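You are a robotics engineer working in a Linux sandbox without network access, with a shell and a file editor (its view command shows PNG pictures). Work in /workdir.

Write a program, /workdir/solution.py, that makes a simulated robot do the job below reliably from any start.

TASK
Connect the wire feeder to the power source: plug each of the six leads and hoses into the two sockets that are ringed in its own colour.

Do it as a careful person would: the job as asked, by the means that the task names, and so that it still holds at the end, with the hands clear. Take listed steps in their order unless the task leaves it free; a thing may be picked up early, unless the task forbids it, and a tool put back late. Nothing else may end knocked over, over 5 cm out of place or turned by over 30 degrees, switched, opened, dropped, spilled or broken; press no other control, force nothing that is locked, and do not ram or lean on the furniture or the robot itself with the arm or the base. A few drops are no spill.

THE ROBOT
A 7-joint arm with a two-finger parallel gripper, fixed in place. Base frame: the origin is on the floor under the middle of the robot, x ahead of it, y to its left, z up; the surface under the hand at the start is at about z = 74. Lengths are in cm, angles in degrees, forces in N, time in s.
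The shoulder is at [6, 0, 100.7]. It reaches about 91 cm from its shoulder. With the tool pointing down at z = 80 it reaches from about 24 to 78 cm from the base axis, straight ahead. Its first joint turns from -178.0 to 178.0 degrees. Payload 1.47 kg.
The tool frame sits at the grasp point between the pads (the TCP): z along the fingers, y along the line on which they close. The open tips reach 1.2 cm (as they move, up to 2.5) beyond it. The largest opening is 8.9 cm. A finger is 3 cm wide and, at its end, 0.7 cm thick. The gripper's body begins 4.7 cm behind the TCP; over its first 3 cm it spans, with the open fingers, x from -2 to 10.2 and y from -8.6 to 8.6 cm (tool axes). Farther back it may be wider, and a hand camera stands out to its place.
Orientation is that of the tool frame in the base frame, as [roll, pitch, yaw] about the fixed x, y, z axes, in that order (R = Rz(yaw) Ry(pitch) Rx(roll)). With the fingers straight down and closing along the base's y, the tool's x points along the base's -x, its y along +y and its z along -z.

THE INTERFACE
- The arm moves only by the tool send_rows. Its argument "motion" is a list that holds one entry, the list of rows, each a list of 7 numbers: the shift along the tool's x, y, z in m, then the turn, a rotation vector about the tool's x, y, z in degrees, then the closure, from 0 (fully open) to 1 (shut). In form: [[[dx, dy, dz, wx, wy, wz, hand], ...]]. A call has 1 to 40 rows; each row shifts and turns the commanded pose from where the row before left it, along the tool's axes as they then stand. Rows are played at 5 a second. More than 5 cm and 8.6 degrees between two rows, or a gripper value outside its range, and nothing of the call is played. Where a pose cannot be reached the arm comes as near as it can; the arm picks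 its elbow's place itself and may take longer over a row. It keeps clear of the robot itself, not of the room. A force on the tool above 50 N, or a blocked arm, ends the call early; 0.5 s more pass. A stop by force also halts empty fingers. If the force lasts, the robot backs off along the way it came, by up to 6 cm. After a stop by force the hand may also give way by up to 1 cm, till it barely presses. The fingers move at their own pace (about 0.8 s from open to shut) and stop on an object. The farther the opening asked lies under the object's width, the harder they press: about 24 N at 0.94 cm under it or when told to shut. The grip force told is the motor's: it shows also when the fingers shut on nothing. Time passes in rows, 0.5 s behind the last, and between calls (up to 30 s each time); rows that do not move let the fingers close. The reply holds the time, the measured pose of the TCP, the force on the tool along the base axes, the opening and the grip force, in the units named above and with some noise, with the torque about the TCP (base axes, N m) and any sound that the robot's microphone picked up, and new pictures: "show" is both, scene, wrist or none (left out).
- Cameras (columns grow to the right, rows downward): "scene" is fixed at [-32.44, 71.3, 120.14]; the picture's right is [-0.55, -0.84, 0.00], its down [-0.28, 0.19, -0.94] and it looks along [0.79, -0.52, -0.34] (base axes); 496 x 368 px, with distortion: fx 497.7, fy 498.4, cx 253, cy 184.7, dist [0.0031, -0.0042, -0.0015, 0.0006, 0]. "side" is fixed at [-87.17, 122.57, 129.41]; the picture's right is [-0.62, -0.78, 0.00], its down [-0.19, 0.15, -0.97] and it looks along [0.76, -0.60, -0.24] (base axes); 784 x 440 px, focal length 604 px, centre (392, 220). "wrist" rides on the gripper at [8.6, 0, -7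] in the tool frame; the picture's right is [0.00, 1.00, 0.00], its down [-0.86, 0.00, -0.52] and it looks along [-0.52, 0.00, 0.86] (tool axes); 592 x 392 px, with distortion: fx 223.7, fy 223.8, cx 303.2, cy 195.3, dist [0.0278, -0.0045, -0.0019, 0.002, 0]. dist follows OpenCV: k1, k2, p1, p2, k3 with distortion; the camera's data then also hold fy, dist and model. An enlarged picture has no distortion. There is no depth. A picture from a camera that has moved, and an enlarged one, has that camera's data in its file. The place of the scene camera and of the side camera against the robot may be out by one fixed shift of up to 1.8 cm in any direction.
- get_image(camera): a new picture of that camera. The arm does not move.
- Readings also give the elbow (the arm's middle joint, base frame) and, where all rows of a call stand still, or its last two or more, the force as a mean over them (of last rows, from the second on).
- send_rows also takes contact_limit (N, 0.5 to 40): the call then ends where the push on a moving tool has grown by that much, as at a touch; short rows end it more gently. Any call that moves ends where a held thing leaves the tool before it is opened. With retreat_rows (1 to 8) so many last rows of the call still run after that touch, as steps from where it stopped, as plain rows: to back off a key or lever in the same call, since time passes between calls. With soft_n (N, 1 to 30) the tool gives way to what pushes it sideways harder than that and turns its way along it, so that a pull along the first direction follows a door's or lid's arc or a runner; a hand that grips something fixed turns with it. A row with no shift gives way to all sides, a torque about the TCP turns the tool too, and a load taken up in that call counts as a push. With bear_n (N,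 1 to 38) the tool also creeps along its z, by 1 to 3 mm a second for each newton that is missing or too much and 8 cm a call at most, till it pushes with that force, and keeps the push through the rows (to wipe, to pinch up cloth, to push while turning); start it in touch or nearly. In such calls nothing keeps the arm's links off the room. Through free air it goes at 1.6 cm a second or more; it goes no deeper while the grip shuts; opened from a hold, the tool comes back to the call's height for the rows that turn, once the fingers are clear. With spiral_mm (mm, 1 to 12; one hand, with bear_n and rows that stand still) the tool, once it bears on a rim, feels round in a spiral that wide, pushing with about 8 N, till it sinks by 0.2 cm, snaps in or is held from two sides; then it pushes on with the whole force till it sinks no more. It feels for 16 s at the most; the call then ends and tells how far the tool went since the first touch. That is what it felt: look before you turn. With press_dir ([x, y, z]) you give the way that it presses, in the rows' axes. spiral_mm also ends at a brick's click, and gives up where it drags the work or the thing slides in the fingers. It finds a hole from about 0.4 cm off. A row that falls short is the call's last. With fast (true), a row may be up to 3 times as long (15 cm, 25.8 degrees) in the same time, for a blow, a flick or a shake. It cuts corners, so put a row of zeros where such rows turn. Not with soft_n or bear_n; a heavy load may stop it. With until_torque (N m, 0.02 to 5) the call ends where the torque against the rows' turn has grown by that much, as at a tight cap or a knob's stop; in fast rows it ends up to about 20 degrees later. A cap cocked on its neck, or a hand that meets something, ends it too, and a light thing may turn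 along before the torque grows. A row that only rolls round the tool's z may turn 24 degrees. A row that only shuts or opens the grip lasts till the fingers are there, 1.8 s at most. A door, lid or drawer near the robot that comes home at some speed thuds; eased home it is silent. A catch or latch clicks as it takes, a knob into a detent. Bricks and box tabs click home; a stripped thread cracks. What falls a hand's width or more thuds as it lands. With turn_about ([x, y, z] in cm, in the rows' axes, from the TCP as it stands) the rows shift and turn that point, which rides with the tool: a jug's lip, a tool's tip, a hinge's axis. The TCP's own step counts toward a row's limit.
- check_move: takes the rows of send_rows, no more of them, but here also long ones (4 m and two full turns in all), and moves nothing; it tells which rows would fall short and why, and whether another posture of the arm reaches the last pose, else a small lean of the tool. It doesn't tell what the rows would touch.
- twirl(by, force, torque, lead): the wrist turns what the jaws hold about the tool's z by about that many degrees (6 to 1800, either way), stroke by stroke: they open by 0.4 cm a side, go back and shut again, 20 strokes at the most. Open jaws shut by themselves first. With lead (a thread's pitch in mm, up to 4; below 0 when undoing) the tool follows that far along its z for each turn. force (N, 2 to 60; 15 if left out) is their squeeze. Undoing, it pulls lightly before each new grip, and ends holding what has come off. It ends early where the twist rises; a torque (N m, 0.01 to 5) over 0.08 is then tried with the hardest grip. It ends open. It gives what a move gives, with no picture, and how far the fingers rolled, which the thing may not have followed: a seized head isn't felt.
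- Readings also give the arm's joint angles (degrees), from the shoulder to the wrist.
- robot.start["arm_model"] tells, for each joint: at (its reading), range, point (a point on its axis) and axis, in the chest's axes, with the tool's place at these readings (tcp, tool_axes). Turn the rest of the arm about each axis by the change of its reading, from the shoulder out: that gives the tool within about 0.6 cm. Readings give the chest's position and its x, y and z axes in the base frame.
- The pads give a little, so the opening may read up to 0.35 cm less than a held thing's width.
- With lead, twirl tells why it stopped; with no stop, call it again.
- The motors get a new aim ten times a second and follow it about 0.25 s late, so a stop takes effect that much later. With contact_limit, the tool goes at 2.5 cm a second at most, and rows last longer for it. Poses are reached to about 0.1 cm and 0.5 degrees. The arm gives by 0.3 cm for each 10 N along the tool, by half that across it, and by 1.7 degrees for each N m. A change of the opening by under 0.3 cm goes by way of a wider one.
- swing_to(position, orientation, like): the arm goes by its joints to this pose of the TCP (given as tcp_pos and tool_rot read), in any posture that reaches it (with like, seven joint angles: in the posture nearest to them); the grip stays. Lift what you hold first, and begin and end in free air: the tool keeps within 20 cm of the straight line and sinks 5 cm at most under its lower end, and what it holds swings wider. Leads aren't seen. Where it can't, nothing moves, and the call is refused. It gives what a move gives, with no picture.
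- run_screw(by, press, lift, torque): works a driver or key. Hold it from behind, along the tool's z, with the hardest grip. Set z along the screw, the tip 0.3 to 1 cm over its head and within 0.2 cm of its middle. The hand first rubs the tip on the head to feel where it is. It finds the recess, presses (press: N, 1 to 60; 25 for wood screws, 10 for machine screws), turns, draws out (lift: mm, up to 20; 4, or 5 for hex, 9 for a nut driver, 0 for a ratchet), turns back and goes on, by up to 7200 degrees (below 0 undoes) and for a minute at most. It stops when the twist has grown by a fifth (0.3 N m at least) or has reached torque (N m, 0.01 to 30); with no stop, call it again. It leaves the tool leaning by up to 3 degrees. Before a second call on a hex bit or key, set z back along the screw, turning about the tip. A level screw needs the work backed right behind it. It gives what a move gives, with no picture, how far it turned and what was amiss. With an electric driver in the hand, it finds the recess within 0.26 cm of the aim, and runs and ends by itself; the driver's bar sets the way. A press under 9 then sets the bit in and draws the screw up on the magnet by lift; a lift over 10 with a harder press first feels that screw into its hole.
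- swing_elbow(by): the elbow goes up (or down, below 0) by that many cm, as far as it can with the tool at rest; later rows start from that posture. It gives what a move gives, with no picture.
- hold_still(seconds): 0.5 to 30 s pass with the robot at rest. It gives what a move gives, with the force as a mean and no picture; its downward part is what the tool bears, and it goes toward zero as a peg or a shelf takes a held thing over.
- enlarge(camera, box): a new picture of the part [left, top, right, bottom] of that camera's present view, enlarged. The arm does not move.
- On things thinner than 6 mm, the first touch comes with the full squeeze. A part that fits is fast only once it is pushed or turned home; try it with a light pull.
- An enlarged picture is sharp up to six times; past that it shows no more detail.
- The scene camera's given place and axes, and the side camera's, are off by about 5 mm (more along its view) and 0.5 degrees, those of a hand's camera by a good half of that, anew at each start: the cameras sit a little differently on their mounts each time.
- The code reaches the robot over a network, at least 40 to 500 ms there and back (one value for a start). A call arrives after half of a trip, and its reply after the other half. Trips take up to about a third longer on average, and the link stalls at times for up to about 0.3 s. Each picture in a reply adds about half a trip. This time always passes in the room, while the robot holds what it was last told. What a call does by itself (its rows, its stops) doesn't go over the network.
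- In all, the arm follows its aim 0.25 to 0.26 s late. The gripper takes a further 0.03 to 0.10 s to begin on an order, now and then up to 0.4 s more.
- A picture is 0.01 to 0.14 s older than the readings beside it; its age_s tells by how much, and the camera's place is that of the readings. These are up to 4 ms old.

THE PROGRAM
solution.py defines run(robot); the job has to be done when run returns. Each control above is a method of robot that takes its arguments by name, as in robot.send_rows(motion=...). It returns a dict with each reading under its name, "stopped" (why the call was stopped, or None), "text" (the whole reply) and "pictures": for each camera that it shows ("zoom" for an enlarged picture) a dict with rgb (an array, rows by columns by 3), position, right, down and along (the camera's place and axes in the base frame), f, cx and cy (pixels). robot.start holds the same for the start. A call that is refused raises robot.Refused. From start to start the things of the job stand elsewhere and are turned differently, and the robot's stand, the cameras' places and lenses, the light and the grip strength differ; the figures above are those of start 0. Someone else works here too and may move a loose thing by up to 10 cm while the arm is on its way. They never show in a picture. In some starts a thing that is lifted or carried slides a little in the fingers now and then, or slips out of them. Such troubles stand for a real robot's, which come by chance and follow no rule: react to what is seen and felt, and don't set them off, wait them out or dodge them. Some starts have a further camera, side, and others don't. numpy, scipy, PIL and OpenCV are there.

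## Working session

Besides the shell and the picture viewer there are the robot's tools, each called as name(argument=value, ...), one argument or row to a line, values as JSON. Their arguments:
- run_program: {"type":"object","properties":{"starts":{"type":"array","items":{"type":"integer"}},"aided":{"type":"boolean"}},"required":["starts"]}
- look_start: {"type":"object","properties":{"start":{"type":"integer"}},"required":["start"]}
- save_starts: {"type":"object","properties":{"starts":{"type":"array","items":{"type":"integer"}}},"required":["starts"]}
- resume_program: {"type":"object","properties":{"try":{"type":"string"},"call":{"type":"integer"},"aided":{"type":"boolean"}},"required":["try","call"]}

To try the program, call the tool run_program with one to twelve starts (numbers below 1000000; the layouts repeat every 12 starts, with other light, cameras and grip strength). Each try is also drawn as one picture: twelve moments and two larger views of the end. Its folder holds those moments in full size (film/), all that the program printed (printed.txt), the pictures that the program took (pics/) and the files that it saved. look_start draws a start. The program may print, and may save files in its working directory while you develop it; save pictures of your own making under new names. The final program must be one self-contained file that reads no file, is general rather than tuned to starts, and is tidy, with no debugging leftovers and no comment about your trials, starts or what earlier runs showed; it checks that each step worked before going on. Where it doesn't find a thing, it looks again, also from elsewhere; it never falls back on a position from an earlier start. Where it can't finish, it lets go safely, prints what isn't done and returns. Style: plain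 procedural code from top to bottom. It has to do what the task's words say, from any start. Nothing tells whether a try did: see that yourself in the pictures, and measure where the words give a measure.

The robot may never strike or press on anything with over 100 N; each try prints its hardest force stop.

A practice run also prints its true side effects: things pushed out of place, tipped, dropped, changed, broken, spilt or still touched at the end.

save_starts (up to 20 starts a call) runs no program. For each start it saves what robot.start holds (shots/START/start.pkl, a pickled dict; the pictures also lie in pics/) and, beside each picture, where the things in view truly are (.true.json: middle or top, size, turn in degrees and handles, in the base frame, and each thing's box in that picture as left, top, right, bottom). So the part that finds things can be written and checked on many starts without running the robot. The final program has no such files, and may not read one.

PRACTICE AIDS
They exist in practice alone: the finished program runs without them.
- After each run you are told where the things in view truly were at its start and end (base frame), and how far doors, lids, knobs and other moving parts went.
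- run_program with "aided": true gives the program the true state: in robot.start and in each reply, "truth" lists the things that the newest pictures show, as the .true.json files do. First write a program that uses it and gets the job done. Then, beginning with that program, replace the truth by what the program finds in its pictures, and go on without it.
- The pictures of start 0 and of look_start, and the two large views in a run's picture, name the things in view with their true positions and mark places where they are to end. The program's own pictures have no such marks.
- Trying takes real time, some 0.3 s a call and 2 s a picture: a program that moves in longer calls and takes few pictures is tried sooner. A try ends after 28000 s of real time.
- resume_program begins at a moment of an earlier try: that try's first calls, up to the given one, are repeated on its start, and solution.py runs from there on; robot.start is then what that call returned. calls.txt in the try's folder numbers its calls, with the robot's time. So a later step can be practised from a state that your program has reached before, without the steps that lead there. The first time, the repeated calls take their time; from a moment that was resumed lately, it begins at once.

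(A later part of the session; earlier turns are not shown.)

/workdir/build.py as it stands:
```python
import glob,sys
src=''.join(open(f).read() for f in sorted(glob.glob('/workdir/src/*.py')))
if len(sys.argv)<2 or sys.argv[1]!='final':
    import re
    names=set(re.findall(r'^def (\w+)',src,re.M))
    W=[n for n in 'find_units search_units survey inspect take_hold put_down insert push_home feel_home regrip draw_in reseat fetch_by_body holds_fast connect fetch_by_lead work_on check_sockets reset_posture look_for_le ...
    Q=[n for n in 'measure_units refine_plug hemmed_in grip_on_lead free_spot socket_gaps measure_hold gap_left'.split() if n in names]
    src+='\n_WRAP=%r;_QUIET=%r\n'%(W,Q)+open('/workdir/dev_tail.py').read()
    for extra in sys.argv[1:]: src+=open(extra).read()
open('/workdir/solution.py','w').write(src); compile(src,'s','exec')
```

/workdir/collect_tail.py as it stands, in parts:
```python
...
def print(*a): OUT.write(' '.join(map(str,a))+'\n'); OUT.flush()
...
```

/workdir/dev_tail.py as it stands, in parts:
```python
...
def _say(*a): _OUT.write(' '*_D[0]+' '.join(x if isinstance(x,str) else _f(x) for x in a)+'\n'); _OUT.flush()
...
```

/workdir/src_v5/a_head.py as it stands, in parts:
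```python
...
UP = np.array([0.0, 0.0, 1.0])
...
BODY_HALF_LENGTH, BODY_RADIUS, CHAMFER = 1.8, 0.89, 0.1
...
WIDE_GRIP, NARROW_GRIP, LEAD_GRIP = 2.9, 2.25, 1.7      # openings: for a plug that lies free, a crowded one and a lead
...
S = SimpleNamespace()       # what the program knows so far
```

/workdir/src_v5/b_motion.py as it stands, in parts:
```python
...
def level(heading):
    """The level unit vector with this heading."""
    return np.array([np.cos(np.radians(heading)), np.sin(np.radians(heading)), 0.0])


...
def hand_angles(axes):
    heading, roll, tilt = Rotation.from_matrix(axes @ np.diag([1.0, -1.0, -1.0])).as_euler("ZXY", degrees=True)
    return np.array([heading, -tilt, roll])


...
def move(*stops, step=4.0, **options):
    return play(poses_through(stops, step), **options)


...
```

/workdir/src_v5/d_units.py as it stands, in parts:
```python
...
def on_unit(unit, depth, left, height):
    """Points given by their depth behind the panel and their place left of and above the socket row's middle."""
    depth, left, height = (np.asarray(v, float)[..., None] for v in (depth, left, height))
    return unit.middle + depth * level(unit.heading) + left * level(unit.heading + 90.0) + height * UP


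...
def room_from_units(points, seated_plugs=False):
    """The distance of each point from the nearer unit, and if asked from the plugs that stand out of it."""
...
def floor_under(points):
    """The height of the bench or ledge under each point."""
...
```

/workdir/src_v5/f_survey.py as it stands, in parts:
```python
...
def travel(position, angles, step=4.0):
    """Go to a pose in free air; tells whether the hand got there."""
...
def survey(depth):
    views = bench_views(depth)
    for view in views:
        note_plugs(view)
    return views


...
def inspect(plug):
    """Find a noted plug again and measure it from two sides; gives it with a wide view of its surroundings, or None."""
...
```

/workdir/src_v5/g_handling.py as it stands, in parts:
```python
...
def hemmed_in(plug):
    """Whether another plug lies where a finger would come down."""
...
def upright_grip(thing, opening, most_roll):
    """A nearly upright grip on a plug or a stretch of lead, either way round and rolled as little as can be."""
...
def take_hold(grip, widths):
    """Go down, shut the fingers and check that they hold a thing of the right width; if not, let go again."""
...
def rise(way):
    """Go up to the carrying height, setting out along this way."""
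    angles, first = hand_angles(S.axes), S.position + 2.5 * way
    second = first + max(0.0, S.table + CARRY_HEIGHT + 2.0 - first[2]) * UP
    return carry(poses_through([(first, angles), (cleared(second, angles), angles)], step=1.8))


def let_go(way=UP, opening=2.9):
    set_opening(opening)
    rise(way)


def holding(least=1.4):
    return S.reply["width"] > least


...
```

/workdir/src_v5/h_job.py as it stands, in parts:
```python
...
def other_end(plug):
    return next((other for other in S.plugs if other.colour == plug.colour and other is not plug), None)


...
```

View /workdir/runs/022_start133/film.png

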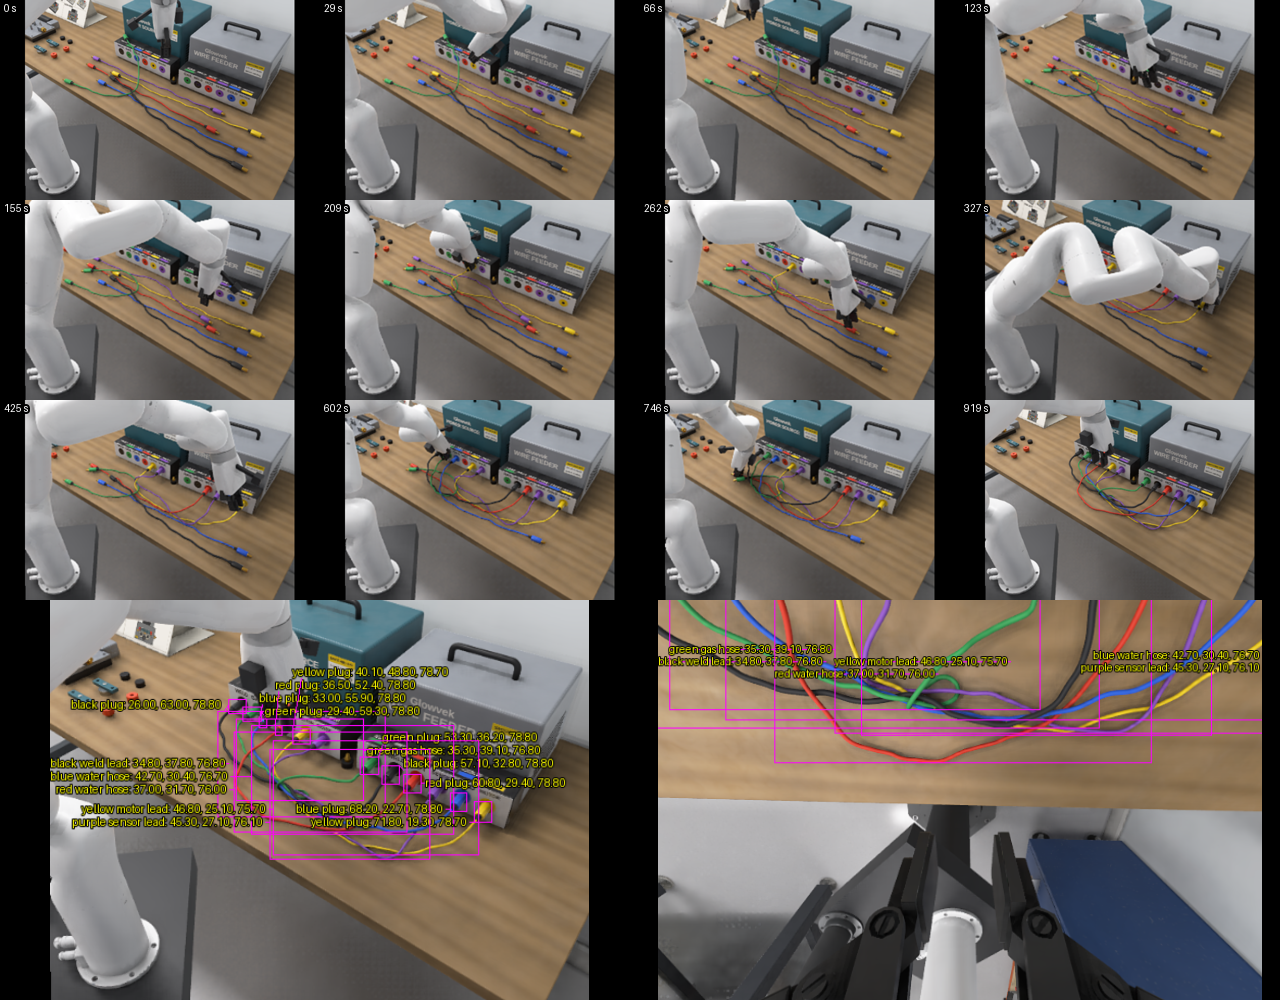

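```bash
cd /workdir && cat c.sh; ./c.sh 022_start145 '58,72p' 200; echo; ./c.sh 022_start101 '462,476p' 200; echo; ./c.sh 022_start121 '430,500p' 190
```

```text
#!/bin/bash
sed -n "$2" runs/$1/out.txt | sed 's/  */ /g; s/J \[[^]]*\]//; s/stopped in row//; s/the force on the tool changed.*got//; s/<unit[^>]*>//; s/send_ //' | cut -c1-${3:-150}
 = hemmed_in False
 < connect no room
 > fetch_by_body <green [29.77,68.53,83.81] h104 p0 s1.00> view8
 = hemmed_in False
 = free_spot [13.77,52.03,73.99]
 > take_hold <position=[29.48,66.4,86.12] angles=(104.39 40.00 -19.20) opening=2.25 depth=0.39> (1.40 2.90)
 .c28 t82 7 [28.39,65.87,89.02] [105.0,40.0,-19.0] F [0.5,0.4,0.4] w 2.25  
 .c29 t84 8 contact [29.73,66.43,86.18] [104.0,40.0,-19.0] F [0.4,-0.5,0.1] w 2.25  
 .c30 t85 1 [29.72,66.44,86.27] [104.0,40.0,-19.0] F [-0.6,0.2,2.6] w 1.64  
 < take_hold True
 .c31 t86 5 contact [29.23,66.24,87.08] [104.0,40.0,-19.0] F [0.5,0.9,1.0] w 0.00  STOP  3: the held thing left the tool; the commanded pose is now the measured one
 .c32 t87 1 [29.18,66.27,87.01] [104.0,40.0,-19.0] F [1.0,0.2,-0.2] w 2.88  
 .c33 t90 4 contact [27.9,64.8,89.58] [104.0,40.0,-19.0] F [0.8,0.4,-0.4] w 2.88  
 < fetch_by_body missed
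> work_on <purple [63.38,21.28,74.88] h-48 p0 s0.94>

 = hemmed_in False
 < connect no room
 > fetch_by_body <blue [57.38,-32.74,74.94] h-77 p0 s0.97> view47
 = hemmed_in False
 = free_spot [46.38,-28.74,74.05]
 > take_hold <position=[56.17,-32.51,77.3] angles=(-76.58 10.00 25.60) opening=2.25 depth=0.06> (1.40 2.90)
 .c219 t626 7 [54.83,-32.89,79.96] [-76.0,10.0,26.0] F [0.1,-0.6,0.5] w 2.19  
 .c220 t629 8 contact [56.18,-32.63,77.41] [-76.0,10.0,26.0] F [0.2,0.3,-0.3] w 2.19  
 .c221 t630 1 [56.18,-32.63,77.45] [-76.0,10.0,26.0] F [-0.8,0.4,1.5] w 1.69  
 < take_hold True
 .c222 t632 4 contact [55.52,-32.72,78.32] [-76.0,10.0,26.0] F [0.3,0.4,-0.1] w 0.00  STOP  2: the held thing left the tool; the commanded pose is now the measured one
 .c223 t633 1 [55.49,-32.68,78.27] [-77.0,10.0,25.0] F [0.1,0.2,0.1] w 2.85  
 .c224 t637 5 contact [55.61,-32.77,85.99] [-77.0,10.0,26.0] F [0.1,-0.1,-0.4] w 2.85  
 < fetch_by_body missed
> work_on <blue [57.38,-32.74,74.94] h-77 p0 s0.97>

> work_on <green [15.94,64.31,74.88] h144 p0 s0.73>
 > inspect <green [15.94,64.31,74.88] h144 p0 s0.73>
 .c204 t529 14 [18.38,52.62,91.85] [144.0,25.0,-0.0] F [-0.3,-0.4,-0.3] w 2.89  
 .c205 t530 1 show [18.38,52.64,91.85] [144.0,25.0,-0.0] F [-0.7,-0.1,0.8] w 2.89  
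 VIEW 39 call 205
 plugs gre[16,64]0.81 blu[66,1]0.98 blu[18,46]0.71
 .c206 t532 4 [20.54,60.95,85.54] [144.0,20.0,-0.0] F [-0.4,0.3,-0.5] w 2.89  
 VIEW 40 call 207
 = refine_plug <green [16.22,63.79,74.88] h136 p0 s0.46>
 < inspect (<green [16.22,63.79,74.88] h136 p0 s1.00> view39)
 > connect <green [16.22,63.79,74.88] h136 p0 s1.00> view39
 = hemmed_in False
 > take_hold <position=[16.93,63.09,76.89] angles=(135.66 20.00 0.00) opening=2.25 depth=0.80> (1.60 2.05)
 .c208 t534 3 [16.84,63.14,79.94] [136.0,20.0,0.0] F [0.1,0.1,0.0] w 2.21  
 .c209 t536 8 contact [17.1,63.02,76.87] [136.0,20.0,0.0] F [-0.1,0.4,0.8] w 2.21  
 .c210 t537 1 [17.06,63.01,76.88] [136.0,20.0,0.0] F [0.1,-0.3,2.5] w 1.79  
 < take_hold True
 .c211 t542 6 contact [17.05,62.98,85.9] [136.0,20.0,0.0] F [-0.2,0.0,-0.9] w 1.79  
 > insert  <colour=green middle=[0.38,-0.0,2.28] lean=20.20>
 .c212 t560 19 contact [49.48,32.25,85.94] [48.0,20.0,-0.0] F [-2.1,0.5,-1.9] w 1.79  
 .c213 t564 5 contact [49.62,32.08,80.77] [48.0,20.0,-0.0] F [-0.9,0.7,-0.1] w 1.79  
 VIEW 41 call 214
 = measure_hold True
 hold <colour=green middle=[-0.02,-0.0,2.17] lean=20.71>
 .c215 t566 4 [51.09,33.84,80.69] [48.0,20.0,-0.0] F [-0.5,0.8,-0.6] w 1.79  
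 > push_home  <colour=green middle=[-0.02,-0.0,2.17] lean=20.71>
 .c216 t568 16 contact [51.63,34.27,80.55] [48.0,20.0,0.0] F [-2.1,0.3,-0.3] w 1.79  STOP  9: 
 < push_home False
 = gap_left 1.58
 .c217 t570 6 [50.06,32.51,80.96] [48.0,21.0,-0.0] F [-0.4,0.6,0.3] w 1.79  
 VIEW 42 call 218
 = measure_hold True
 hold <colour=green middle=[0.19,0.0,1.55] lean=21.24>
 .c219 t572 3 [51.25,33.82,80.11] [48.0,21.0,0.0] F [-1.4,0.3,-0.2] w 1.79  
 > feel_home  <colour=green middle=[0.19,0.0,1.55] lean=21.24>
 .c220 t574 6 contact [51.58,34.25,80.13] [48.0,21.0,0.0] F [-0.4,-0.5,-0.8] w 1.79  STOP  5: 
 .c221 t591 5 bear_n,spiral_,press_d [51.23,34.65,80.28] [48.0,20.0,1.0] F [-8.2,-4.4,-2.6] w 1.79  
 = gap_left 1.58
 < feel_home False
 = gap_left 1.58
 .c222 t593 6 [50.37,32.74,80.54] [48.0,23.0,-0.0] F [-0.9,-0.1,-0.8] w 1.79  
 VIEW 43 call 223
 = measure_hold True
 hold <colour=green middle=[0.29,0.0,1.51] lean=21.92>
 .c224 t595 3 [51.34,33.83,80.24] [48.0,23.0,-0.0] F [-1.4,1.3,-0.3] w 1.79  
 > feel_home  <colour=green middle=[0.29,0.0,1.51] lean=21.92>
 .c225 t597 6 contact [51.68,34.14,80.13] [48.0,22.0,0.0] F [-0.9,0.3,0.2] w 1.79  STOP  5: 
 .c226 t614 5 bear_n,spiral_,press_d [51.99,34.44,81.18] [48.0,21.0,3.0] F [-10.3,-4.4,4.7] w 1.79  
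 = gap_left 1.13
 .c227 t617 11 contact [52.98,35.59,80.46] [48.0,19.0,3.0] F [-23.3,-15.4,1.4] w 1.79  
 < feel_home False
 = gap_left -0.39
 > regrip  <colour=green middle=[0.29,0.0,1.51] lean=21.92>
 = gap_left -0.39
 .c228 t618 1 [52.98,35.59,80.49] [48.0,19.0,3.0] F [-1.1,-0.8,0.2] w 2.99  
 .c229 t619 3 [52.98,35.51,80.88] [48.0,21.0,-1.0] F [-5.9,-5.7,-4.4] w 2.99  
 .c230 t620 1 [52.96,35.55,81.1] [48.0,21.0,-0.0] F [-8.8,-5.6,-0.8] w 1.95  
 < regrip <colour=green middle=[-0.63,-0.0,2.2] lean=20.70>
 > push_home  <colour=green middle=[-0.63,-0.0,2.2] lean=20.70>
 .c231 t622 11 contact [52.96,35.58,81.07] [48.0,20.0,0.0] F [-2.6,-1.2,0.9] w 1.92  STOP  6: 
 < push_home False
 > holds_fast 
 .c232 t623 3 [52.85,35.5,81.13] [48.0,20.0,0.0] F [2.1,2.9,-2.0] w 1.88  
 .c233 t625 3 [52.79,35.46,81.14] [48.0,20.0,-0.0] F [1.3,2.5,-1.2] w 1.88  
 .c234 t626 3 [52.62,35.22,81.13] [48.0,20.0,-0.0] F [1.0,3.4,-1.2] w 1.88  
 .c235 t627 3 [52.44,35.01,81.15] [48.0,20.0,0.0] F [-1.8,1.2,0.9] w 1.88  
 .c236 t628 3 [52.33,34.72,81.16] [48.0,20.0,0.0] F [-0.8,0.0,0.4] w 1.88  
 .c237 t629 3 [52.07,34.45,81.14] [48.0,20.0,0.0] F [-0.7,0.4,-0.6] w 1.88  
 < holds_fast False
 .c238 t631 5 [50.3,32.83,80.98] [48.0,21.0,0.0] F [-0.8,0.4,-0.9] w 1.88  
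 < insert False
```

```bash
cd /workdir && ./c.sh 022_start121 '500,560p' 170; cat vv.py; python3 vv.py 022_start121 40 41 42 43
```

```text
 < insert False
 .c239 t633 4 contact [50.32,32.81,85.97] [48.0,21.0,0.0] F [-0.8,1.5,-0.6] w 1.88  
 = free_spot [13.72,60.79,73.99]
 > put_down [13.72,60.79,73.99] 135.66 21.92
 .c240 t653 20 contact [13.77,60.7,85.69] [136.0,22.0,0.0] F [0.5,0.2,0.0] w 1.84  
 .c241 t656 5 contact [13.75,60.68,79.27] [136.0,22.0,-0.0] F [-0.1,0.3,0.4] w 1.84  
 .c242 t658 6 contact [13.74,60.9,77.31] [136.0,22.0,-0.0] F [0.3,0.3,0.4] w 1.84  STOP  6: 
 .c243 t659 1 [13.64,60.9,77.28] [136.0,22.0,-0.0] F [0.1,-0.2,0.4] w 2.92  
 .c244 t663 6 contact [13.65,60.87,85.96] [136.0,22.0,-0.0] F [-0.2,0.6,0.4] w 2.92  
 < connect put back
> work_on <green [13.72,60.79,74.88] h136 p0 s1.00>
 > inspect <green [13.72,60.79,74.88] h136 p0 s1.00>
 .c245 t669 5 contact [14.38,48.91,91.97] [136.0,25.0,0.0] F [0.0,-0.1,0.4] w 2.92  
 .c246 t670 1 show [14.36,48.93,91.95] [136.0,25.0,0.0] F [-0.1,-0.1,0.0] w 2.92  
 VIEW 44 call 246
 plugs gre[12,60]0.87 blu[18,46]0.79 blu[66,1]0.98
 .c247 t675 6 contact [14.09,54.01,85.28] [108.0,20.0,0.0] F [0.3,0.3,0.2] w 2.92  
 VIEW 45 call 248
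 = refine_plug <green [12.47,59.21,74.88] h107 p0 s0.72>
 < inspect (<green [12.47,59.21,74.88] h107 p0 s1.00> view44)
 > connect <green [12.47,59.21,74.88] h107 p0 s1.00> view44
 = hemmed_in False
 > take_hold <position=[12.76,58.26,76.89] angles=(106.70 20.00 0.00) opening=2.90 depth=0.80> (1.60 2.05)
 .c249 t679 3 contact [12.77,57.95,79.78] [107.0,20.0,-0.0] F [0.5,-0.4,0.3] w 2.92  
 .c250 t681 8 contact [12.91,58.26,76.9] [107.0,20.0,-0.0] F [-0.4,0.6,-0.3] w 2.92  
 .c251 t682 1 [12.9,58.27,76.91] [107.0,20.0,-0.0] F [0.9,-0.6,0.4] w 1.88  
 < take_hold True
 .c252 t686 6 contact [12.77,58.29,86.0] [107.0,20.0,-0.0] F [0.5,-0.3,-1.6] w 1.88  
 > insert  <colour=green middle=[0.27,-0.0,2.26] lean=19.90>
 .c253 t705 20 contact [49.69,32.21,86.13] [48.0,20.0,0.0] F [-0.8,1.0,-0.6] w 1.82  
 .c254 t708 6 contact [49.82,32.29,80.67] [48.0,20.0,0.0] F [-1.4,1.8,-0.2] w 1.82  
 VIEW 46 call 255
 = measure_hold True
 hold <colour=green middle=[0.13,0.0,2.35] lean=19.95>
 .c256 t710 3 [51.08,33.72,80.87] [48.0,20.0,-0.0] F [-1.1,1.0,-0.6] w 1.82  
 > push_home  <colour=green middle=[0.13,0.0,2.35] lean=19.95>
 .c257 t714 15 contact [52.54,35.25,80.75] [48.0,19.0,0.0] F [-1.4,-0.4,0.2] w 1.80  STOP  14:  heard: snap
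 < push_home True
 > holds_fast 
 .c258 t715 3 [52.52,35.24,80.73] [48.0,20.0,-0.0] F [4.6,4.2,-4.8] w 1.80  
 .c259 t716 1 [52.52,35.24,80.74] [48.0,20.0,0.0] F [-1.7,1.1,-3.9] w 1.80  
 < holds_fast True
 .c260 t717 1 [52.61,35.25,80.97] [48.0,20.0,0.0] F [0.2,-0.7,0.2] w 2.92  
 .c261 t720 4 contact [51.9,34.44,86.1] [48.0,20.0,0.0] F [-0.2,-0.7,-0.2] w 2.92  
 < insert True
 < connect plugged in
> work_on <blue [18.22,45.5,74.88] h132 p0 s0.79>
 > inspect <blue [18.22,45.5,74.88] h132 p0 s0.79>
 .c262 t723 13 [30.09,44.31,91.81] [132.0,25.0,-0.0] F [-0.3,0.6,-1.0] w 2.92  
 .c263 t724 1 show [30.11,44.28,91.81] [132.0,25.0,-0.0] F [-0.6,0.2,-0.7] w 2.92  
 VIEW 47 call 263
 plugs blu[18,46]0.74 blu[66,1]0.98
 .c264 t726 4 [21.72,41.59,85.17] [132.0,20.0,0.0] F [-0.1,0.3,0.1] w 2.92  
 VIEW 48 call 265
 = refine_plug <blue [18.05,45.6,74.88] h128 p0 s0.75>
 < inspect (<blue [18.05,45.6,74.88] h128 p0 s0.99> view47)
 > connect <blue [18.05,45.6,74.88] h128 p0 s0.99> view47
 = hemmed_in False
 > take_hold <position=[18.66,44.82,76.89] angles=(127.95 20.00 0.00) opening=2.25 depth=0.80> (1.60 2.05)
 .c266 t728 3 [18.59,44.85,79.76] [128.0,20.0,-0.0] F [0.7,0.2,-0.4] w 2.23  
 .c267 t730 8 contact [18.68,44.77,76.97] [128.0,20.0,-0.0] F [0.1,-0.4,-0.4] w 2.23  
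from dev import *
L=load_run(sys.argv[1]); ims=[bgr(entry(L,int(i))) for i in sys.argv[2:]]
mont(ims,min(3,len(ims)) if len(ims)!=4 else 2,'v/m.png')
```

View /workdir/v/m.png

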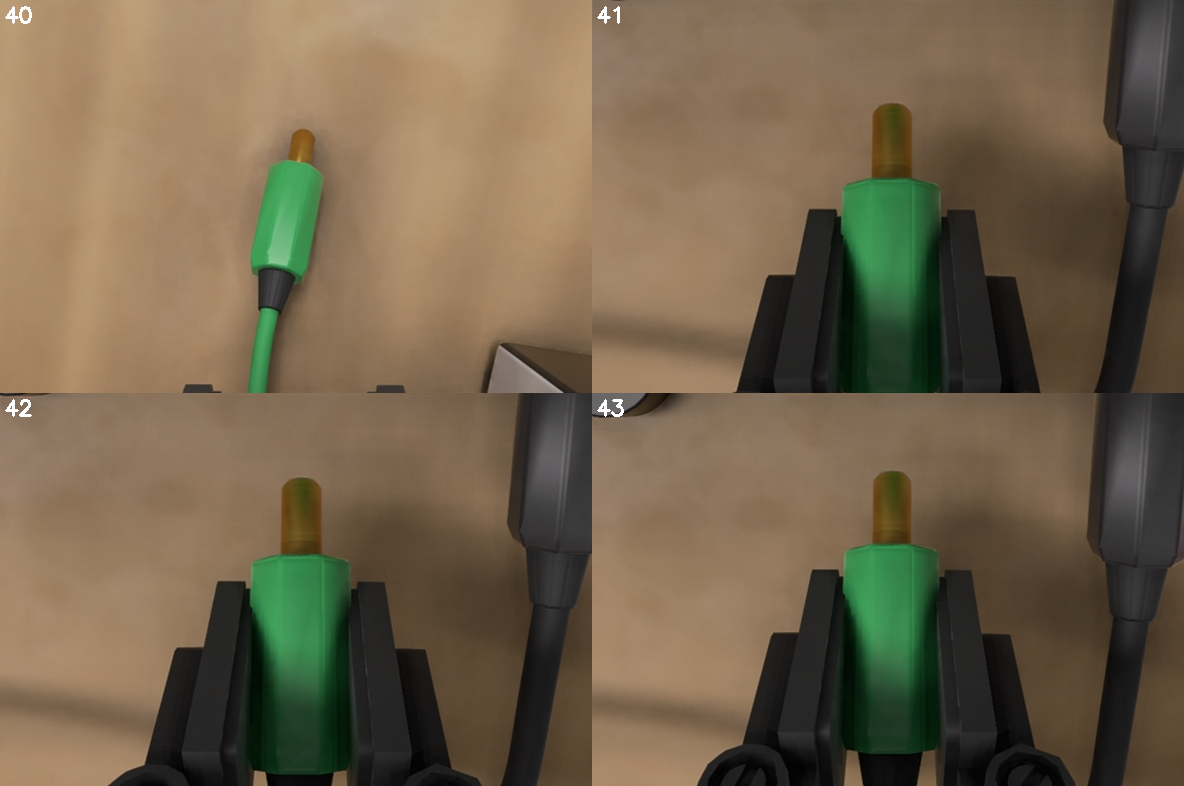

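```bash
cd /workdir && cat > tail_scramble.py <<'EOF'

# ======== practice only: scramble some plugs before the job
_connect_all=connect_all
_DONE=[False]
def _scramble():
    rng=np.random.default_rng(int(abs(S.robot.start['tcp_pos'][0])*1000+abs(S.robot.start['tcp_pos'][1])*77777))
    moved=0
    for _ in range(9):
        if moved>=4 or not S.plugs: break
        found=inspect(S.plugs[rng.integers(len(S.plugs))])
        if found is None: continue
        plug,wide=found
        grip=None if hemmed_in(plug) else upright_grip(plug,NARROW_GRIP,15.0)
        if grip is None: continue
        partner=other_end(plug)
        place=None
        for _ in range(300):
            unit=S.units[rng.integers(2)]
            kind=rng.random()
            depth=rng.uniform(1.5,3.5) if kind<0.1 else rng.uniform(-6,-2) if kind<0.35 else rng.uniform(-25,-6)
            point=on_unit(unit,depth,rng.uniform(-15,15) if depth>0 else rng.uniform(-22,22),0.0)
            point[2]=floor_under(point[None])[0]+BODY_RADIUS+1.3
            target=SimpleNamespace(colour=plug.colour,middle=point,axis=level(rng.uniform(0,360)))
            if np.linalg.norm(point-plug.middle)>36 or partner is not None and np.linalg.norm(point-partner.middle)>62: continue
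            if room_from_units(point+np.linspace(-4,4,5)[:,None]*target.axis).min()<1.2: continue
            place=upright_grip(target,3.2,20.0)
            if place is not None and abs(place.angles[1]-grip.angles[1])<=30: break
            place=None
        if place is None or not take_hold(grip,(1.4,2.9)): continue
        rise(grip.lift)
        high=S.position+5.0*UP
        if holding() and travel(high,hand_angles(S.axes)) and travel(place.position+max(3.0,(S.table+14-place.position[2]))*place.lift,place.angles,step=2.5):
            move((place.position,place.angles),step=1.0,contact_limit=4.0)
        let_go(place.lift,3.2); moved+=1
        _say('SCRAMBLED',target)
        plug.middle=target.middle-1.3*UP; plug.axis=target.axis
    S.plugs=[]; S.setbacks=[]; S.wary=False
    _say('SCRAMBLE DONE'); print('scrambled',moved,'until',S.reply['clock'])
    survey(-16.0)
def connect_all():
    if not _DONE[0]:
        _DONE[0]=True; _scramble()
    _connect_all()
EOF
python3 build.py tail_scramble.py
```

```text
(no output)
```

run_program(
  starts=[156,158,159,160,161,162,163,164,165,166],
  aided=true,
)

```text
start 156: the program ran to its end; ended at 961 s after 376 calls; force stops 0; side effects: none; picture: runs/023_start156/film.png
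truly, at the start (base frame, cm): black weld lead middle [37.1, 7.2, 74.5]; black plug middle [30.6, 39.7, 75.0], turned 16.0 degrees; black plug middle [38.5, -25.9, 74.9], turned -3.0 degrees; green gas hose middle [33.6, 17.1, 74.4]; green plug middle [33.3, 50.3, 74.9], turned 0.0 degrees; green plug middle [35.6, -15.8, 74.9], turned 14.0 degrees; blue water hose middle [45.8, -4.5, 74.5]; blue plug middle [40.2, 27.8, 74.9], turned -1.0 degrees; blue plug middle [52.7, -36.7, 74.9], turned 9.0 degrees; red water hose middle [44.1, 17.7, 74.5]; red plug middle [45.4, 50.9, 74.9], turned -1.0 degrees; red plug middle [44.2, -15.3, 74.9], turned 9.0 degrees; yellow motor lead middle [47.5, 7.3, 74.4]; yellow plug middle [46.6, 40.2, 74.9], turned 1.0 degrees; yellow plug middle [48.0, -25.6, 74.9], turned 5.0 degrees; purple sensor lead middle [50.7, 19.9, 74.4]
truly, at the end (base frame, cm): black weld lead middle [41.8, 19.1, 76.2]; black plug middle [55.5, 42.8, 78.8], turned -89.0 degrees; black plug middle [53.7, -1.9, 78.8], turned 92.0 degrees; green gas hose middle [39.0, 20.4, 76.2]; green plug middle [55.4, 37.9, 78.7], turned -91.0 degrees; green plug middle [53.4, 3.0, 78.8], turned 93.0 degrees; blue water hose middle [45.2, 7.1, 76.5]; blue plug middle [55.3, 32.8, 78.8], turned 92.0 degrees; blue plug middle [54.4, -16.9, 78.8], turned -88.0 degrees; red water hose middle [45.4, 16.3, 76.0]; red plug middle [55.3, 27.9, 78.8], turned -92.0 degrees; red plug middle [53.9, -6.9, 78.7], turned 91.0 degrees; yellow motor lead middle [44.3, 2.4, 76.1]; yellow plug middle [55.1, 22.9, 78.8], turned -90.0 degrees; yellow plug middle [54.5, -21.9, 78.8], turned 92.0 degrees; purple sensor lead middle [41.9, 5.3, 76.0]
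scrambled 4 until 253.5
real 1276 s, clock 961, setbacks ['pur:fetch_by_body', 'bla:inspect', 'pur:fetch_by_lead', 'bla:inspect']

start 158: the program ran to its end; ended at 844 s after 307 calls; force stops 0; side effects: none; picture: runs/023_start158/film.png
truly, at the start (base frame, cm): black weld lead middle [43.5, -24.2, 74.4]; black plug middle [43.4, 9.1, 74.9], turned 0.0 degrees; black plug middle [43.8, -57.5, 74.9], turned 0.0 degrees; green gas hose middle [47.1, -8.1, 74.4]; green plug middle [46.6, 25.1, 74.9], turned 1.0 degrees; green plug middle [47.4, -41.3, 74.9], turned 1.0 degrees; blue water hose middle [50.9, -21.0, 74.4]; blue plug middle [52.3, 12.2, 74.9], turned -3.0 degrees; blue plug middle [49.4, -54.2, 74.9], turned -3.0 degrees; red water hose middle [54.5, -6.5, 74.4]; red plug middle [56.0, 26.6, 74.9], turned -3.0 degrees; red plug middle [52.9, -39.7, 74.9], turned -3.0 degrees; yellow motor lead middle [58.1, -23.7, 74.4]; yellow plug middle [59.2, 9.4, 74.9], turned -2.0 degrees; yellow plug middle [56.9, -56.8, 74.9], turned -2.0 degrees; purple sensor lead middle [62.5, -15.7, 74.4]
truly, at the end (base frame, cm): black weld lead middle [53.9, -4.2, 76.6]; black plug middle [68.5, 17.2, 78.7], turned -91.0 degrees; black plug middle [67.0, -26.9, 78.8], turned 80.0 degrees; green gas hose middle [52.4, -4.9, 76.1]; green plug middle [68.4, 12.2, 78.7], turned -90.0 degrees; green plug middle [67.7, -22.0, 78.7], turned 81.0 degrees; blue water hose middle [55.9, -17.9, 77.2]; blue plug middle [68.4, 7.1, 78.7], turned 90.0 degrees; blue plug middle [64.5, -41.7, 78.8], turned 78.0 degrees; red water hose middle [52.6, -11.0, 76.0]; red plug middle [68.4, 2.2, 78.8], turned -90.0 degrees; red plug middle [66.1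, -31.8, 78.8], turned 80.0 degrees; yellow motor lead middle [52.9, -24.7, 75.8]; yellow plug middle [68.3, -2.8, 78.8], turned -90.0 degrees; yellow plug middle [63.6, -46.6, 78.8], turned 81.0 degrees; purple sensor lead middle [62.2, -20.4, 77.6]
scrambled 4 until 293.3
real 970 s, clock 844, setbacks []

start 159: the program ran to its end; ended at 1433 s after 464 calls; force stops 0; side effects: none; picture: runs/023_start159/film.png
truly, at the start (base frame, cm): black weld lead middle [38.2, 6.9, 74.4]; black plug middle [38.8, 40.2, 74.9], turned -1.0 degrees; black plug middle [37.8, -26.4, 74.9], turned -1.0 degrees; green gas hose middle [43.1, 13.3, 74.4]; green plug middle [44.2, 46.5, 74.9], turned -2.0 degrees; green plug middle [41.9, -19.8, 74.9], turned -2.0 degrees; blue water hose middle [46.5, -4.0, 74.4]; blue plug middle [47.1, 29.2, 74.9], turned -1.0 degrees; blue plug middle [46.0, -37.2, 74.9], turned -1.0 degrees; red water hose middle [61.9, 22.6, 74.4]; red plug middle [65.8, 55.5, 74.9], turned -14.0 degrees; red plug middle [59.0, -10.5, 74.9], turned -6.0 degrees; yellow motor lead middle [52.6, 9.1, 74.4]; yellow plug middle [53.0, 42.2, 74.9], turned -1.0 degrees; yellow plug middle [52.2, -24.0, 74.9], turned -1.0 degrees; purple sensor lead middle [57.4, 10.0, 74.4]
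truly, at the end (base frame, cm): black weld lead middle [47.6, 14.8, 76.7]; black plug middle [59.5, 37.6, 78.8], turned -171.0 degrees; black plug middle [62.0, -7.1, 78.7], turned -167.0 degrees; green gas hose middle [45.4, 13.4, 76.2]; green plug middle [59.3, 32.6, 78.7], turned -90.0 degrees; green plug middle [61.4, -2.2, 78.8], turned 96.0 degrees; blue water hose middle [50.0, 2.2, 76.4]; blue plug middle [59.3, 27.6, 78.8], turned -90.0 degrees; blue plug middle [63.3, -22.1, 78.8], turned 95.0 degrees; red water hose middle [50.2, 2.7, 76.7]; red plug middle [59.3, 22.7, 78.8], turned 90.0 degrees; red plug middle [62.3, -12.2, 78.8], turned 97.0 degrees; yellow motor lead middle [50.0, -4.6, 75.9]; yellow plug middle [58.3, 17.8, 76.3], turned -87.0 degrees; yellow plug middle [63.7, -27.1, 78.7], turned 95.0 degrees; purple sensor lead middle [48.5, 2.1, 76.4]
scrambled 4 until 291.4
real 1418 s, clock 1433, setbacks ['red:fetch_by_body', 'pur:fetch_by_body', 'blu:fetch_by_lead', 'gre:fetch_by_lead', 'yel:insert', 'yel:inspect', 'yel:inspect', 'yel:inspect']

start 160: the program ran to its end; ended at 1405 s after 528 calls; force stops 0; side effects: link black lead source on the floor; link black lead feeder on the floor; picture: runs/023_start160/film.png
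truly, at the start (base frame, cm): black weld lead middle [34.9, 21.5, 74.4]; black plug middle [10.9, 44.6, 74.9], turned 46.0 degrees; black plug middle [59.1, -1.5, 74.9], turned 47.0 degrees; green gas hose middle [28.8, 30.5, 74.4]; green plug middle [4.7, 53.3, 74.9], turned 45.0 degrees; green plug middle [55.7, 11.7, 74.9], turned 67.0 degrees; blue water hose middle [45.4, 26.2, 74.7]; blue plug middle [31.1, 55.8, 74.9], turned 23.0 degrees; blue plug middle [66.6, 1.9, 74.9], turned 58.0 degrees; red water hose middle [30.8, 32.6, 74.4]; red plug middle [8.0, 56.4, 74.9], turned 43.0 degrees; red plug middle [57.7, 14.1, 74.9], turned 65.0 degrees; yellow motor lead middle [46.6, 30.5, 74.4]; yellow plug middle [22.9, 53.5, 74.9], turned 46.0 degrees; yellow plug middle [70.4, 7.4, 74.9], turned 46.0 degrees; purple sensor lead middle [43.9, 38.8, 74.4]
truly, at the end (base frame, cm): black weld lead middle [47.1, 10.9, 0.8]; black plug middle [74.1, 9.7, 0.9], turned -166.0 degrees; black plug middle [37.6, -12.0, 1.0], turned 111.0 degrees; green gas hose middle [29.5, 35.8, 76.0]; green plug middle [28.1, 58.9, 78.7], turned -41.0 degrees; green plug middle [52.6, 35.6, 78.8], turned 131.0 degrees; blue water hose middle [40.9, 29.4, 75.9]; blue plug middle [31.9, 55.6, 78.8], turned -40.0 degrees; blue plug middle [65.8, 20.6, 78.8], turned 131.0 degrees; red water hose middle [38.0, 28.5, 75.8]; red plug middle [35.6, 52.3, 78.7], turned -41.0 degrees; red plug middle [59.2, 28.1, 78.8], turned 130.0 degrees; yellow motor lead middle [48.0, 27.0, 75.9]; yellow plug middle [39.3, 49.0, 78.8], turned -41.0 degrees; yellow plug middle [69.0, 16.7, 78.7], turned 129.0 degrees; purple sensor lead middle [42.2, 32.7, 75.9]
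scrambled 4 until 261.9
Not done: the black lead is not fully plugged into the left unit.
Not done: the black lead is not fully plugged into the right unit.
real 1345 s, clock 1405, setbacks ['red:fetch_by_body', 'pur:fetch_by_body', 'pur:fetch_by_body']

start 161: the program ran to its end; ended at 1598 s after 535 calls; force stops 0; side effects: none; picture: runs/023_start161/film.png
truly, at the start (base frame, cm): black weld lead middle [36.6, -1.4, 74.4]; black plug middle [36.6, 31.9, 74.9], turned 0.0 degrees; black plug middle [36.8, -34.7, 74.9], turned 0.0 degrees; green gas hose middle [41.8, 10.8, 74.4]; green plug middle [40.6, 44.0, 74.9], turned 2.0 degrees; green plug middle [43.0, -22.3, 74.9], turned 2.0 degrees; blue water hose middle [58.2, -10.7, 74.5]; blue plug middle [59.1, 22.3, 74.9], turned -8.0 degrees; blue plug middle [58.5, -43.8, 74.9], turned -1.0 degrees; red water hose middle [48.4, 7.4, 74.4]; red plug middle [48.6, 40.6, 74.9], turned 0.0 degrees; red plug middle [48.2, -25.7, 74.9], turned 0.0 degrees; yellow motor lead middle [51.5, -1.1, 74.4]; yellow plug middle [51.8, 32.0, 74.9], turned -1.0 degrees; yellow plug middle [51.1, -34.2, 74.9], turned -1.0 degrees; purple sensor lead middle [59.8, 7.4, 74.4]
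truly, at the end (base frame, cm): black weld lead middle [47.6, 12.8, 76.3]; black plug middle [64.3, 33.4, 78.7], turned -88.0 degrees; black plug middle [58.6, -9.3, 78.7], turned 88.0 degrees; green gas hose middle [45.6, 12.9, 76.3]; green plug middle [64.3, 28.5, 78.8], turned -88.0 degrees; green plug middle [58.5, -4.3, 78.8], turned 88.0 degrees; blue water hose middle [49.8, 1.1, 75.9]; blue plug middle [64.3, 23.5, 78.8], turned -89.0 degrees; blue plug middle [58.0, -24.3, 78.8], turned 89.0 degrees; red water hose middle [46.2, 1.5, 75.9]; red plug middle [64.5, 18.5, 78.8], turned -88.0 degrees; red plug middle [58.3, -14.3, 78.7], turned 89.0 degrees; yellow motor lead middle [49.0, -5.7, 76.4]; yellow plug middle [64.5, 13.5, 78.8], turned 173.0 degrees; yellow plug middle [57.9, -29.3, 78.8], turned 105.0 degrees; purple sensor lead middle [52.7, 3.1, 76.7]
scrambled 4 until 266.4
real 1843 s, clock 1598, setbacks ['pur:fetch_by_body', 'pur:fetch_by_body', 'yel:fetch_by_body', 'blu:fetch_by_body', 'yel:connect', 'yel:fetch_by_body', 'yel:insert', 'yel:insert', 'yel:connect', 'yel:fetch_by_body', 'yel:fetch_by_lead', 'yel:fetch_by_lead', 'yel:connect', 'yel:fetch_by_body', 'yel:fetch_by_lead', 'yel:connect', 'yel:fetch_by_body', 'yel:fetch_by_lead']

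start 162: the program ran to its end; ended at 1094 s after 373 calls; force stops 0; side effects: none; picture: runs/023_start162/film.png
truly, at the start (base frame, cm): black weld lead middle [40.1, -19.1, 74.4]; black plug middle [37.7, 14.1, 74.9], turned 4.0 degrees; black plug middle [42.5, -52.3, 74.9], turned 4.0 degrees; green gas hose middle [45.5, -3.9, 74.7]; green plug middle [42.6, 28.1, 74.9], turned 0.0 degrees; green plug middle [62.6, -28.8, 74.9], turned 62.0 degrees; blue water hose middle [46.0, -27.4, 74.4]; blue plug middle [44.7, 5.8, 74.9], turned 6.0 degrees; blue plug middle [46.5, -60.6, 74.9], turned 1.0 degrees; red water hose middle [50.1, -8.9, 74.4]; red plug middle [49.9, 24.3, 74.9], turned 0.0 degrees; red plug middle [50.3, -42.1, 74.9], turned 0.0 degrees; yellow motor lead middle [57.3, -23.5, 74.5]; yellow plug middle [47.4, 6.3, 74.9], turned 41.0 degrees; yellow plug middle [57.3, -56.2, 74.9], turned -2.0 degrees; purple sensor lead middle [58.2, -11.4, 74.4]
truly, at the end (base frame, cm): black weld lead middle [50.1, -6.0, 77.0]; black plug middle [63.0, 16.7, 78.8], turned 94.0 degrees; black plug middle [65.2, -27.2, 78.8], turned -103.0 degrees; green gas hose middle [49.5, -6.1, 76.3]; green plug middle [63.3, 11.8, 78.8], turned -85.0 degrees; green plug middle [66.2, -22.2, 78.8], turned 77.0 degrees; blue water hose middle [50.5, -16.3, 76.1]; blue plug middle [63.6, 6.7, 78.8], turned -86.0 degrees; blue plug middle [61.8, -41.7, 78.8], turned 77.0 degrees; red water hose middle [48.8, -13.6, 75.9]; red plug middle [63.9, 1.8, 78.8], turned -87.0 degrees; red plug middle [64.0, -32.0, 78.8], turned 78.0 degrees; yellow motor lead middle [50.2, -23.9, 75.8]; yellow plug middle [64.1, -3.2, 78.7], turned -87.0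 degrees; yellow plug middle [60.6, -46.6, 78.8], turned 78.0 degrees; purple sensor lead middle [55.2, -20.8, 76.1]
scrambled 4 until 268.9
real 1246 s, clock 1094, setbacks ['pur:fetch_by_body', 'yel:fetch_by_body', 'bla:connect', 'bla:fetch_by_body', 'bla:fetch_by_lead']

start 163: the program ran to its end; ended at 995 s after 332 calls; force stops 0; side effects: none; picture: runs/023_start163/film.png
truly, at the start (base frame, cm): black weld lead middle [37.6, -16.3, 74.4]; black plug middle [36.6, 17.0, 74.9], turned 2.0 degrees; black plug middle [38.7, -49.6, 74.9], turned 2.0 degrees; green gas hose middle [44.8, 3.4, 74.4]; green plug middle [47.0, 36.5, 74.9], turned -5.0 degrees; green plug middle [41.9, -29.5, 74.9], turned -1.0 degrees; blue water hose middle [43.1, -4.2, 74.5]; blue plug middle [42.6, 28.3, 74.9], turned -8.0 degrees; blue plug middle [44.5, -36.7, 74.9], turned -12.0 degrees; red water hose middle [51.6, -4.1, 74.4]; red plug middle [53.0, 29.1, 74.9], turned -3.0 degrees; red plug middle [50.1, -37.3, 74.9], turned -3.0 degrees; yellow motor lead middle [55.4, -23.9, 74.4]; yellow plug middle [60.8, 8.7, 74.9], turned -9.0 degrees; yellow plug middle [50.1, -56.6, 74.9], turned -9.0 degrees; purple sensor lead middle [61.3, -2.9, 74.4]
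truly, at the end (base frame, cm): black weld lead middle [54.1, -0.6, 76.1]; black plug middle [67.8, 22.5, 78.8], turned -90.0 degrees; black plug middle [66.8, -19.4, 78.7], turned 91.0 degrees; green gas hose middle [51.2, 1.8, 76.2]; green plug middle [67.7, 17.5, 78.7], turned -91.0 degrees; green plug middle [66.6, -14.4, 78.8], turned 91.0 degrees; blue water hose middle [54.7, -10.9, 76.9]; blue plug middle [67.6, 12.5, 78.8], turned -90.0 degrees; blue plug middle [66.9, -34.3, 78.8], turned 90.0 degrees; red water hose middle [51.9, -7.0, 75.9]; red plug middle [67.5, 7.6, 78.7], turned -91.0 degrees; red plug middle [66.8, -24.4, 78.8], turned 91.0 degrees; yellow motor lead middle [55.4, -21.2, 75.5]; yellow plug middle [67.3, 2.5, 78.7], turned -91.0 degrees; yellow plug middle [67.0, -39.4, 78.8], turned 91.0 degrees; purple sensor lead middle [55.7, -8.5, 75.8]
scrambled 4 until 293.2
real 1156 s, clock 995, setbacks ['blu:connect']

start 164: the program ran to its end; ended at 1191 s after 371 calls; force stops 0; side effects: none; picture: runs/023_start164/film.png
truly, at the start (base frame, cm): black weld lead middle [45.5, -17.4, 74.4]; black plug middle [43.5, 15.8, 74.9], turned 4.0 degrees; black plug middle [47.7, -50.7, 74.9], turned 4.0 degrees; green gas hose middle [49.7, 0.9, 74.4]; green plug middle [50.8, 34.1, 74.9], turned -2.0 degrees; green plug middle [48.6, -32.3, 74.9], turned -2.0 degrees; blue water hose middle [58.2, -14.6, 74.5]; blue plug middle [52.0, 18.0, 74.9], turned 7.0 degrees; blue plug middle [64.4, -47.1, 74.9], turned 11.0 degrees; red water hose middle [55.7, 2.6, 74.5]; red plug middle [54.9, 35.7, 74.9], turned -1.0 degrees; red plug middle [54.7, -30.5, 74.9], turned -4.0 degrees; yellow motor lead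 middle [58.7, -11.8, 74.4]; yellow plug middle [59.9, 21.3, 74.9], turned -3.0 degrees; yellow plug middle [57.3, -44.8, 74.9], turned -3.0 degrees; purple sensor lead middle [62.5, 4.2, 74.4]
truly, at the end (base frame, cm): black weld lead middle [58.4, 4.0, 76.7]; black plug middle [68.5, 26.8, 78.8], turned -85.0 degrees; black plug middle [70.4, -15.5, 78.8], turned 83.0 degrees; green gas hose middle [56.9, 2.3, 76.5]; green plug middle [68.8, 21.8, 78.7], turned -85.0 degrees; green plug middle [71.0, -10.6, 78.8], turned 82.0 degrees; blue water hose middle [58.3, -7.9, 76.3]; blue plug middle [69.1, 16.8, 78.7], turned 96.0 degrees; blue plug middle [68.1, -30.3, 78.8], turned 82.0 degrees; red water hose middle [59.4, 3.3, 76.5]; red plug middle [69.5, 11.9, 78.8], turned -70.0 degrees; red plug middle [69.5, -20.3, 78.8], turned 80.0 degrees; yellow motor lead middle [60.1, -13.5, 76.8]; yellow plug middle [69.7, 6.9, 78.8], turned -86.0 degrees; yellow plug middle [67.2, -35.2, 78.8], turned 85.0 degrees; purple sensor lead middle [58.9, -5.1, 76.4]
scrambled 4 until 287.6
real 1435 s, clock 1190, setbacks ['red:fetch_by_body', 'pur:fetch_by_body', 'red:fetch_by_body', 'blu:connect']

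start 165: the program ran to its end; ended at 3629 s after 1048 calls; force stops 0; side effects: none; picture: runs/023_start165/film.png
truly, at the start (base frame, cm): black weld lead middle [39.4, -18.1, 74.4]; black plug middle [39.5, 15.2, 74.9], turned 0.0 degrees; black plug middle [39.4, -51.4, 74.9], turned 0.0 degrees; green gas hose middle [43.3, -5.3, 74.4]; green plug middle [44.4, 27.9, 74.9], turned -4.0 degrees; green plug middle [42.5, -38.5, 74.9], turned -2.0 degrees; blue water hose middle [50.8, -24.4, 74.5]; blue plug middle [60.5, -28.9, 74.9], turned 172.0 degrees; blue plug middle [46.5, -50.9, 74.9], turned 1.0 degrees; red water hose middle [57.9, -2.3, 74.7]; red plug middle [51.4, 30.0, 74.9], turned 4.0 degrees; red plug middle [60.6, -34.5, 74.9], turned -13.0 degrees; yellow motor lead middle [49.3, -19.8, 74.6]; yellow plug middle [44.3, -25.1, 75.2], turned -161.0 degrees; yellow plug middle [52.1, -45.4, 74.9], turned -2.0 degrees; purple sensor lead middle [57.0, -6.5, 74.4]
truly, at the end (base frame, cm): black weld lead middle [51.9, -3.9, 77.2]; black plug middle [59.5, 21.7, 78.7], turned 105.0 degrees; black plug middle [66.3, -20.7, 78.7], turned -90.0 degrees; green gas hose middle [54.0, -5.0, 78.7]; green plug middle [60.5, 16.8, 78.8], turned -75.0 degrees; green plug middle [66.1, -15.8, 78.8], turned 92.0 degrees; blue water hose middle [50.4, -20.4, 76.0]; blue plug middle [51.0, 3.2, 75.0], turned 17.0 degrees; blue plug middle [66.6, -35.7, 78.8], turned 93.0 degrees; red water hose middle [52.4, -10.0, 76.8]; red plug middle [62.7, 7.1, 78.7], turned -77.0 degrees; red plug middle [66.3, -25.8, 78.7], turned 93.0 degrees; yellow motor lead middle [52.8, -19.2, 76.7]; yellow plug middle [63.7, 2.2, 78.7],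 turned -78.0 degrees; yellow plug middle [66.7, -40.7, 78.8], turned -50.0 degrees; purple sensor lead middle [56.6, -12.0, 78.2]
scrambled 4 until 259.6
Not done: the blue lead is not fully plugged into the left unit.
real 4688 s, clock 3629, setbacks ['pur:fetch_by_body', 'blu:fetch_by_body', 'blu:fetch_by_lead', 'blu:fetch_by_lead', 'blu:fetch_by_lead', 'pur:connect', 'blu:fetch_by_lead', 'pur:fetch_by_body', 'pur:fetch_by_lead', 'pur:fetch_by_body', 'pur:connect', 'pur:fetch_by_lead', 'pur:connect', 'blu:fetch_by_lead', 'blu:fetch_by_body', 'blu:fetch_by_body', 'blu:fetch_by_lead', 'blu:fetch_by_lead', 'blu:fetch_by_lead', 'blu:insert', 'blu:insert', 'blu:insert', 'blu:insert', 'blu:fetch_by_body', 'blu:inspect', 'blu:inspect', 'blu:draw_in', 'blu:fetch_by_lead', 'blu:fetch_by_lead', 'blu:connect', 'blu:fetch_by_body', 'blu:draw_in', 'blu:fetch_by_lead', 'blu:fetch_by_body', 'pur:fetch_by_body', 'pur:connect', 'pur:fetch_by_body', 'pur:insert', 'blu:connect', 'blu:fetch_by_lead', 'blu:fetch_by_body', 'blu:connect', 'blu:fetch_by_lead', 'blu:draw_in', 'blu:insert']

start 166: the program ran to its end; ended at 1154 s after 353 calls; force stops 0; side effects: none; picture: runs/023_start166/film.png
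truly, at the start (base frame, cm): black weld lead middle [44.5, -12.8, 74.4]; black plug middle [43.5, 20.5, 74.9], turned 2.0 degrees; black plug middle [46.0, -46.1, 74.9], turned 5.0 degrees; green gas hose middle [47.2, -4.2, 74.4]; green plug middle [47.6, 29.0, 74.9], turned -1.0 degrees; green plug middle [47.2, -37.4, 74.9], turned 2.0 degrees; blue water hose middle [51.0, -16.6, 74.4]; blue plug middle [51.7, 16.6, 74.9], turned -1.0 degrees; blue plug middle [50.3, -49.8, 74.9], turned -1.0 degrees; red water hose middle [57.8, 4.3, 74.4]; red plug middle [62.0, 37.2, 74.9], turned -7.0 degrees; red plug middle [53.6, -28.7, 74.9], turned -7.0 degrees; yellow motor lead middle [67.5, -13.9, 74.4]; yellow plug middle [69.1, 19.1, 74.9], turned -3.0 degrees; yellow plug middle [65.9, -47.0, 74.9], turned -3.0 degrees; purple sensor lead middle [60.9, -16.2, 74.4]
truly, at the end (base frame, cm): black weld lead middle [56.5, -1.3, 76.4]; black plug middle [71.9, 20.6, 78.7], turned -88.0 degrees; black plug middle [67.7, -23.9, 78.8], turned 90.0 degrees; green gas hose middle [54.5, -1.8, 75.9]; green plug middle [72.0, 15.6, 78.8], turned -42.0 degrees; green plug middle [67.5, -18.9, 78.7], turned 89.0 degrees; blue water hose middle [58.7, -14.3, 76.2]; blue plug middle [72.1, 10.6, 78.7], turned -87.0 degrees; blue plug middle [67.7, -38.8, 78.8], turned 89.0 degrees; red water hose middle [57.6, -12.5, 77.6]; red plug middle [67.6, -28.9, 78.8], turned -90.0 degrees; red plug middle [72.2, 5.6, 78.8], turned -125.0 degrees; yellow motor lead middle [58.2, -19.3, 76.6]; yellow plug middle [72.2, 0.6, 78.8], turned -114.0 degrees; yellow plug middle [67.7, -43.8, 78.8], turned -176.0 degrees; purple sensor lead middle [58.5, -18.0, 75.7]
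scrambled 4 until 332.4
real 1249 s, clock 1154, setbacks ['yel:fetch_by_lead', 'bla:inspect']
```

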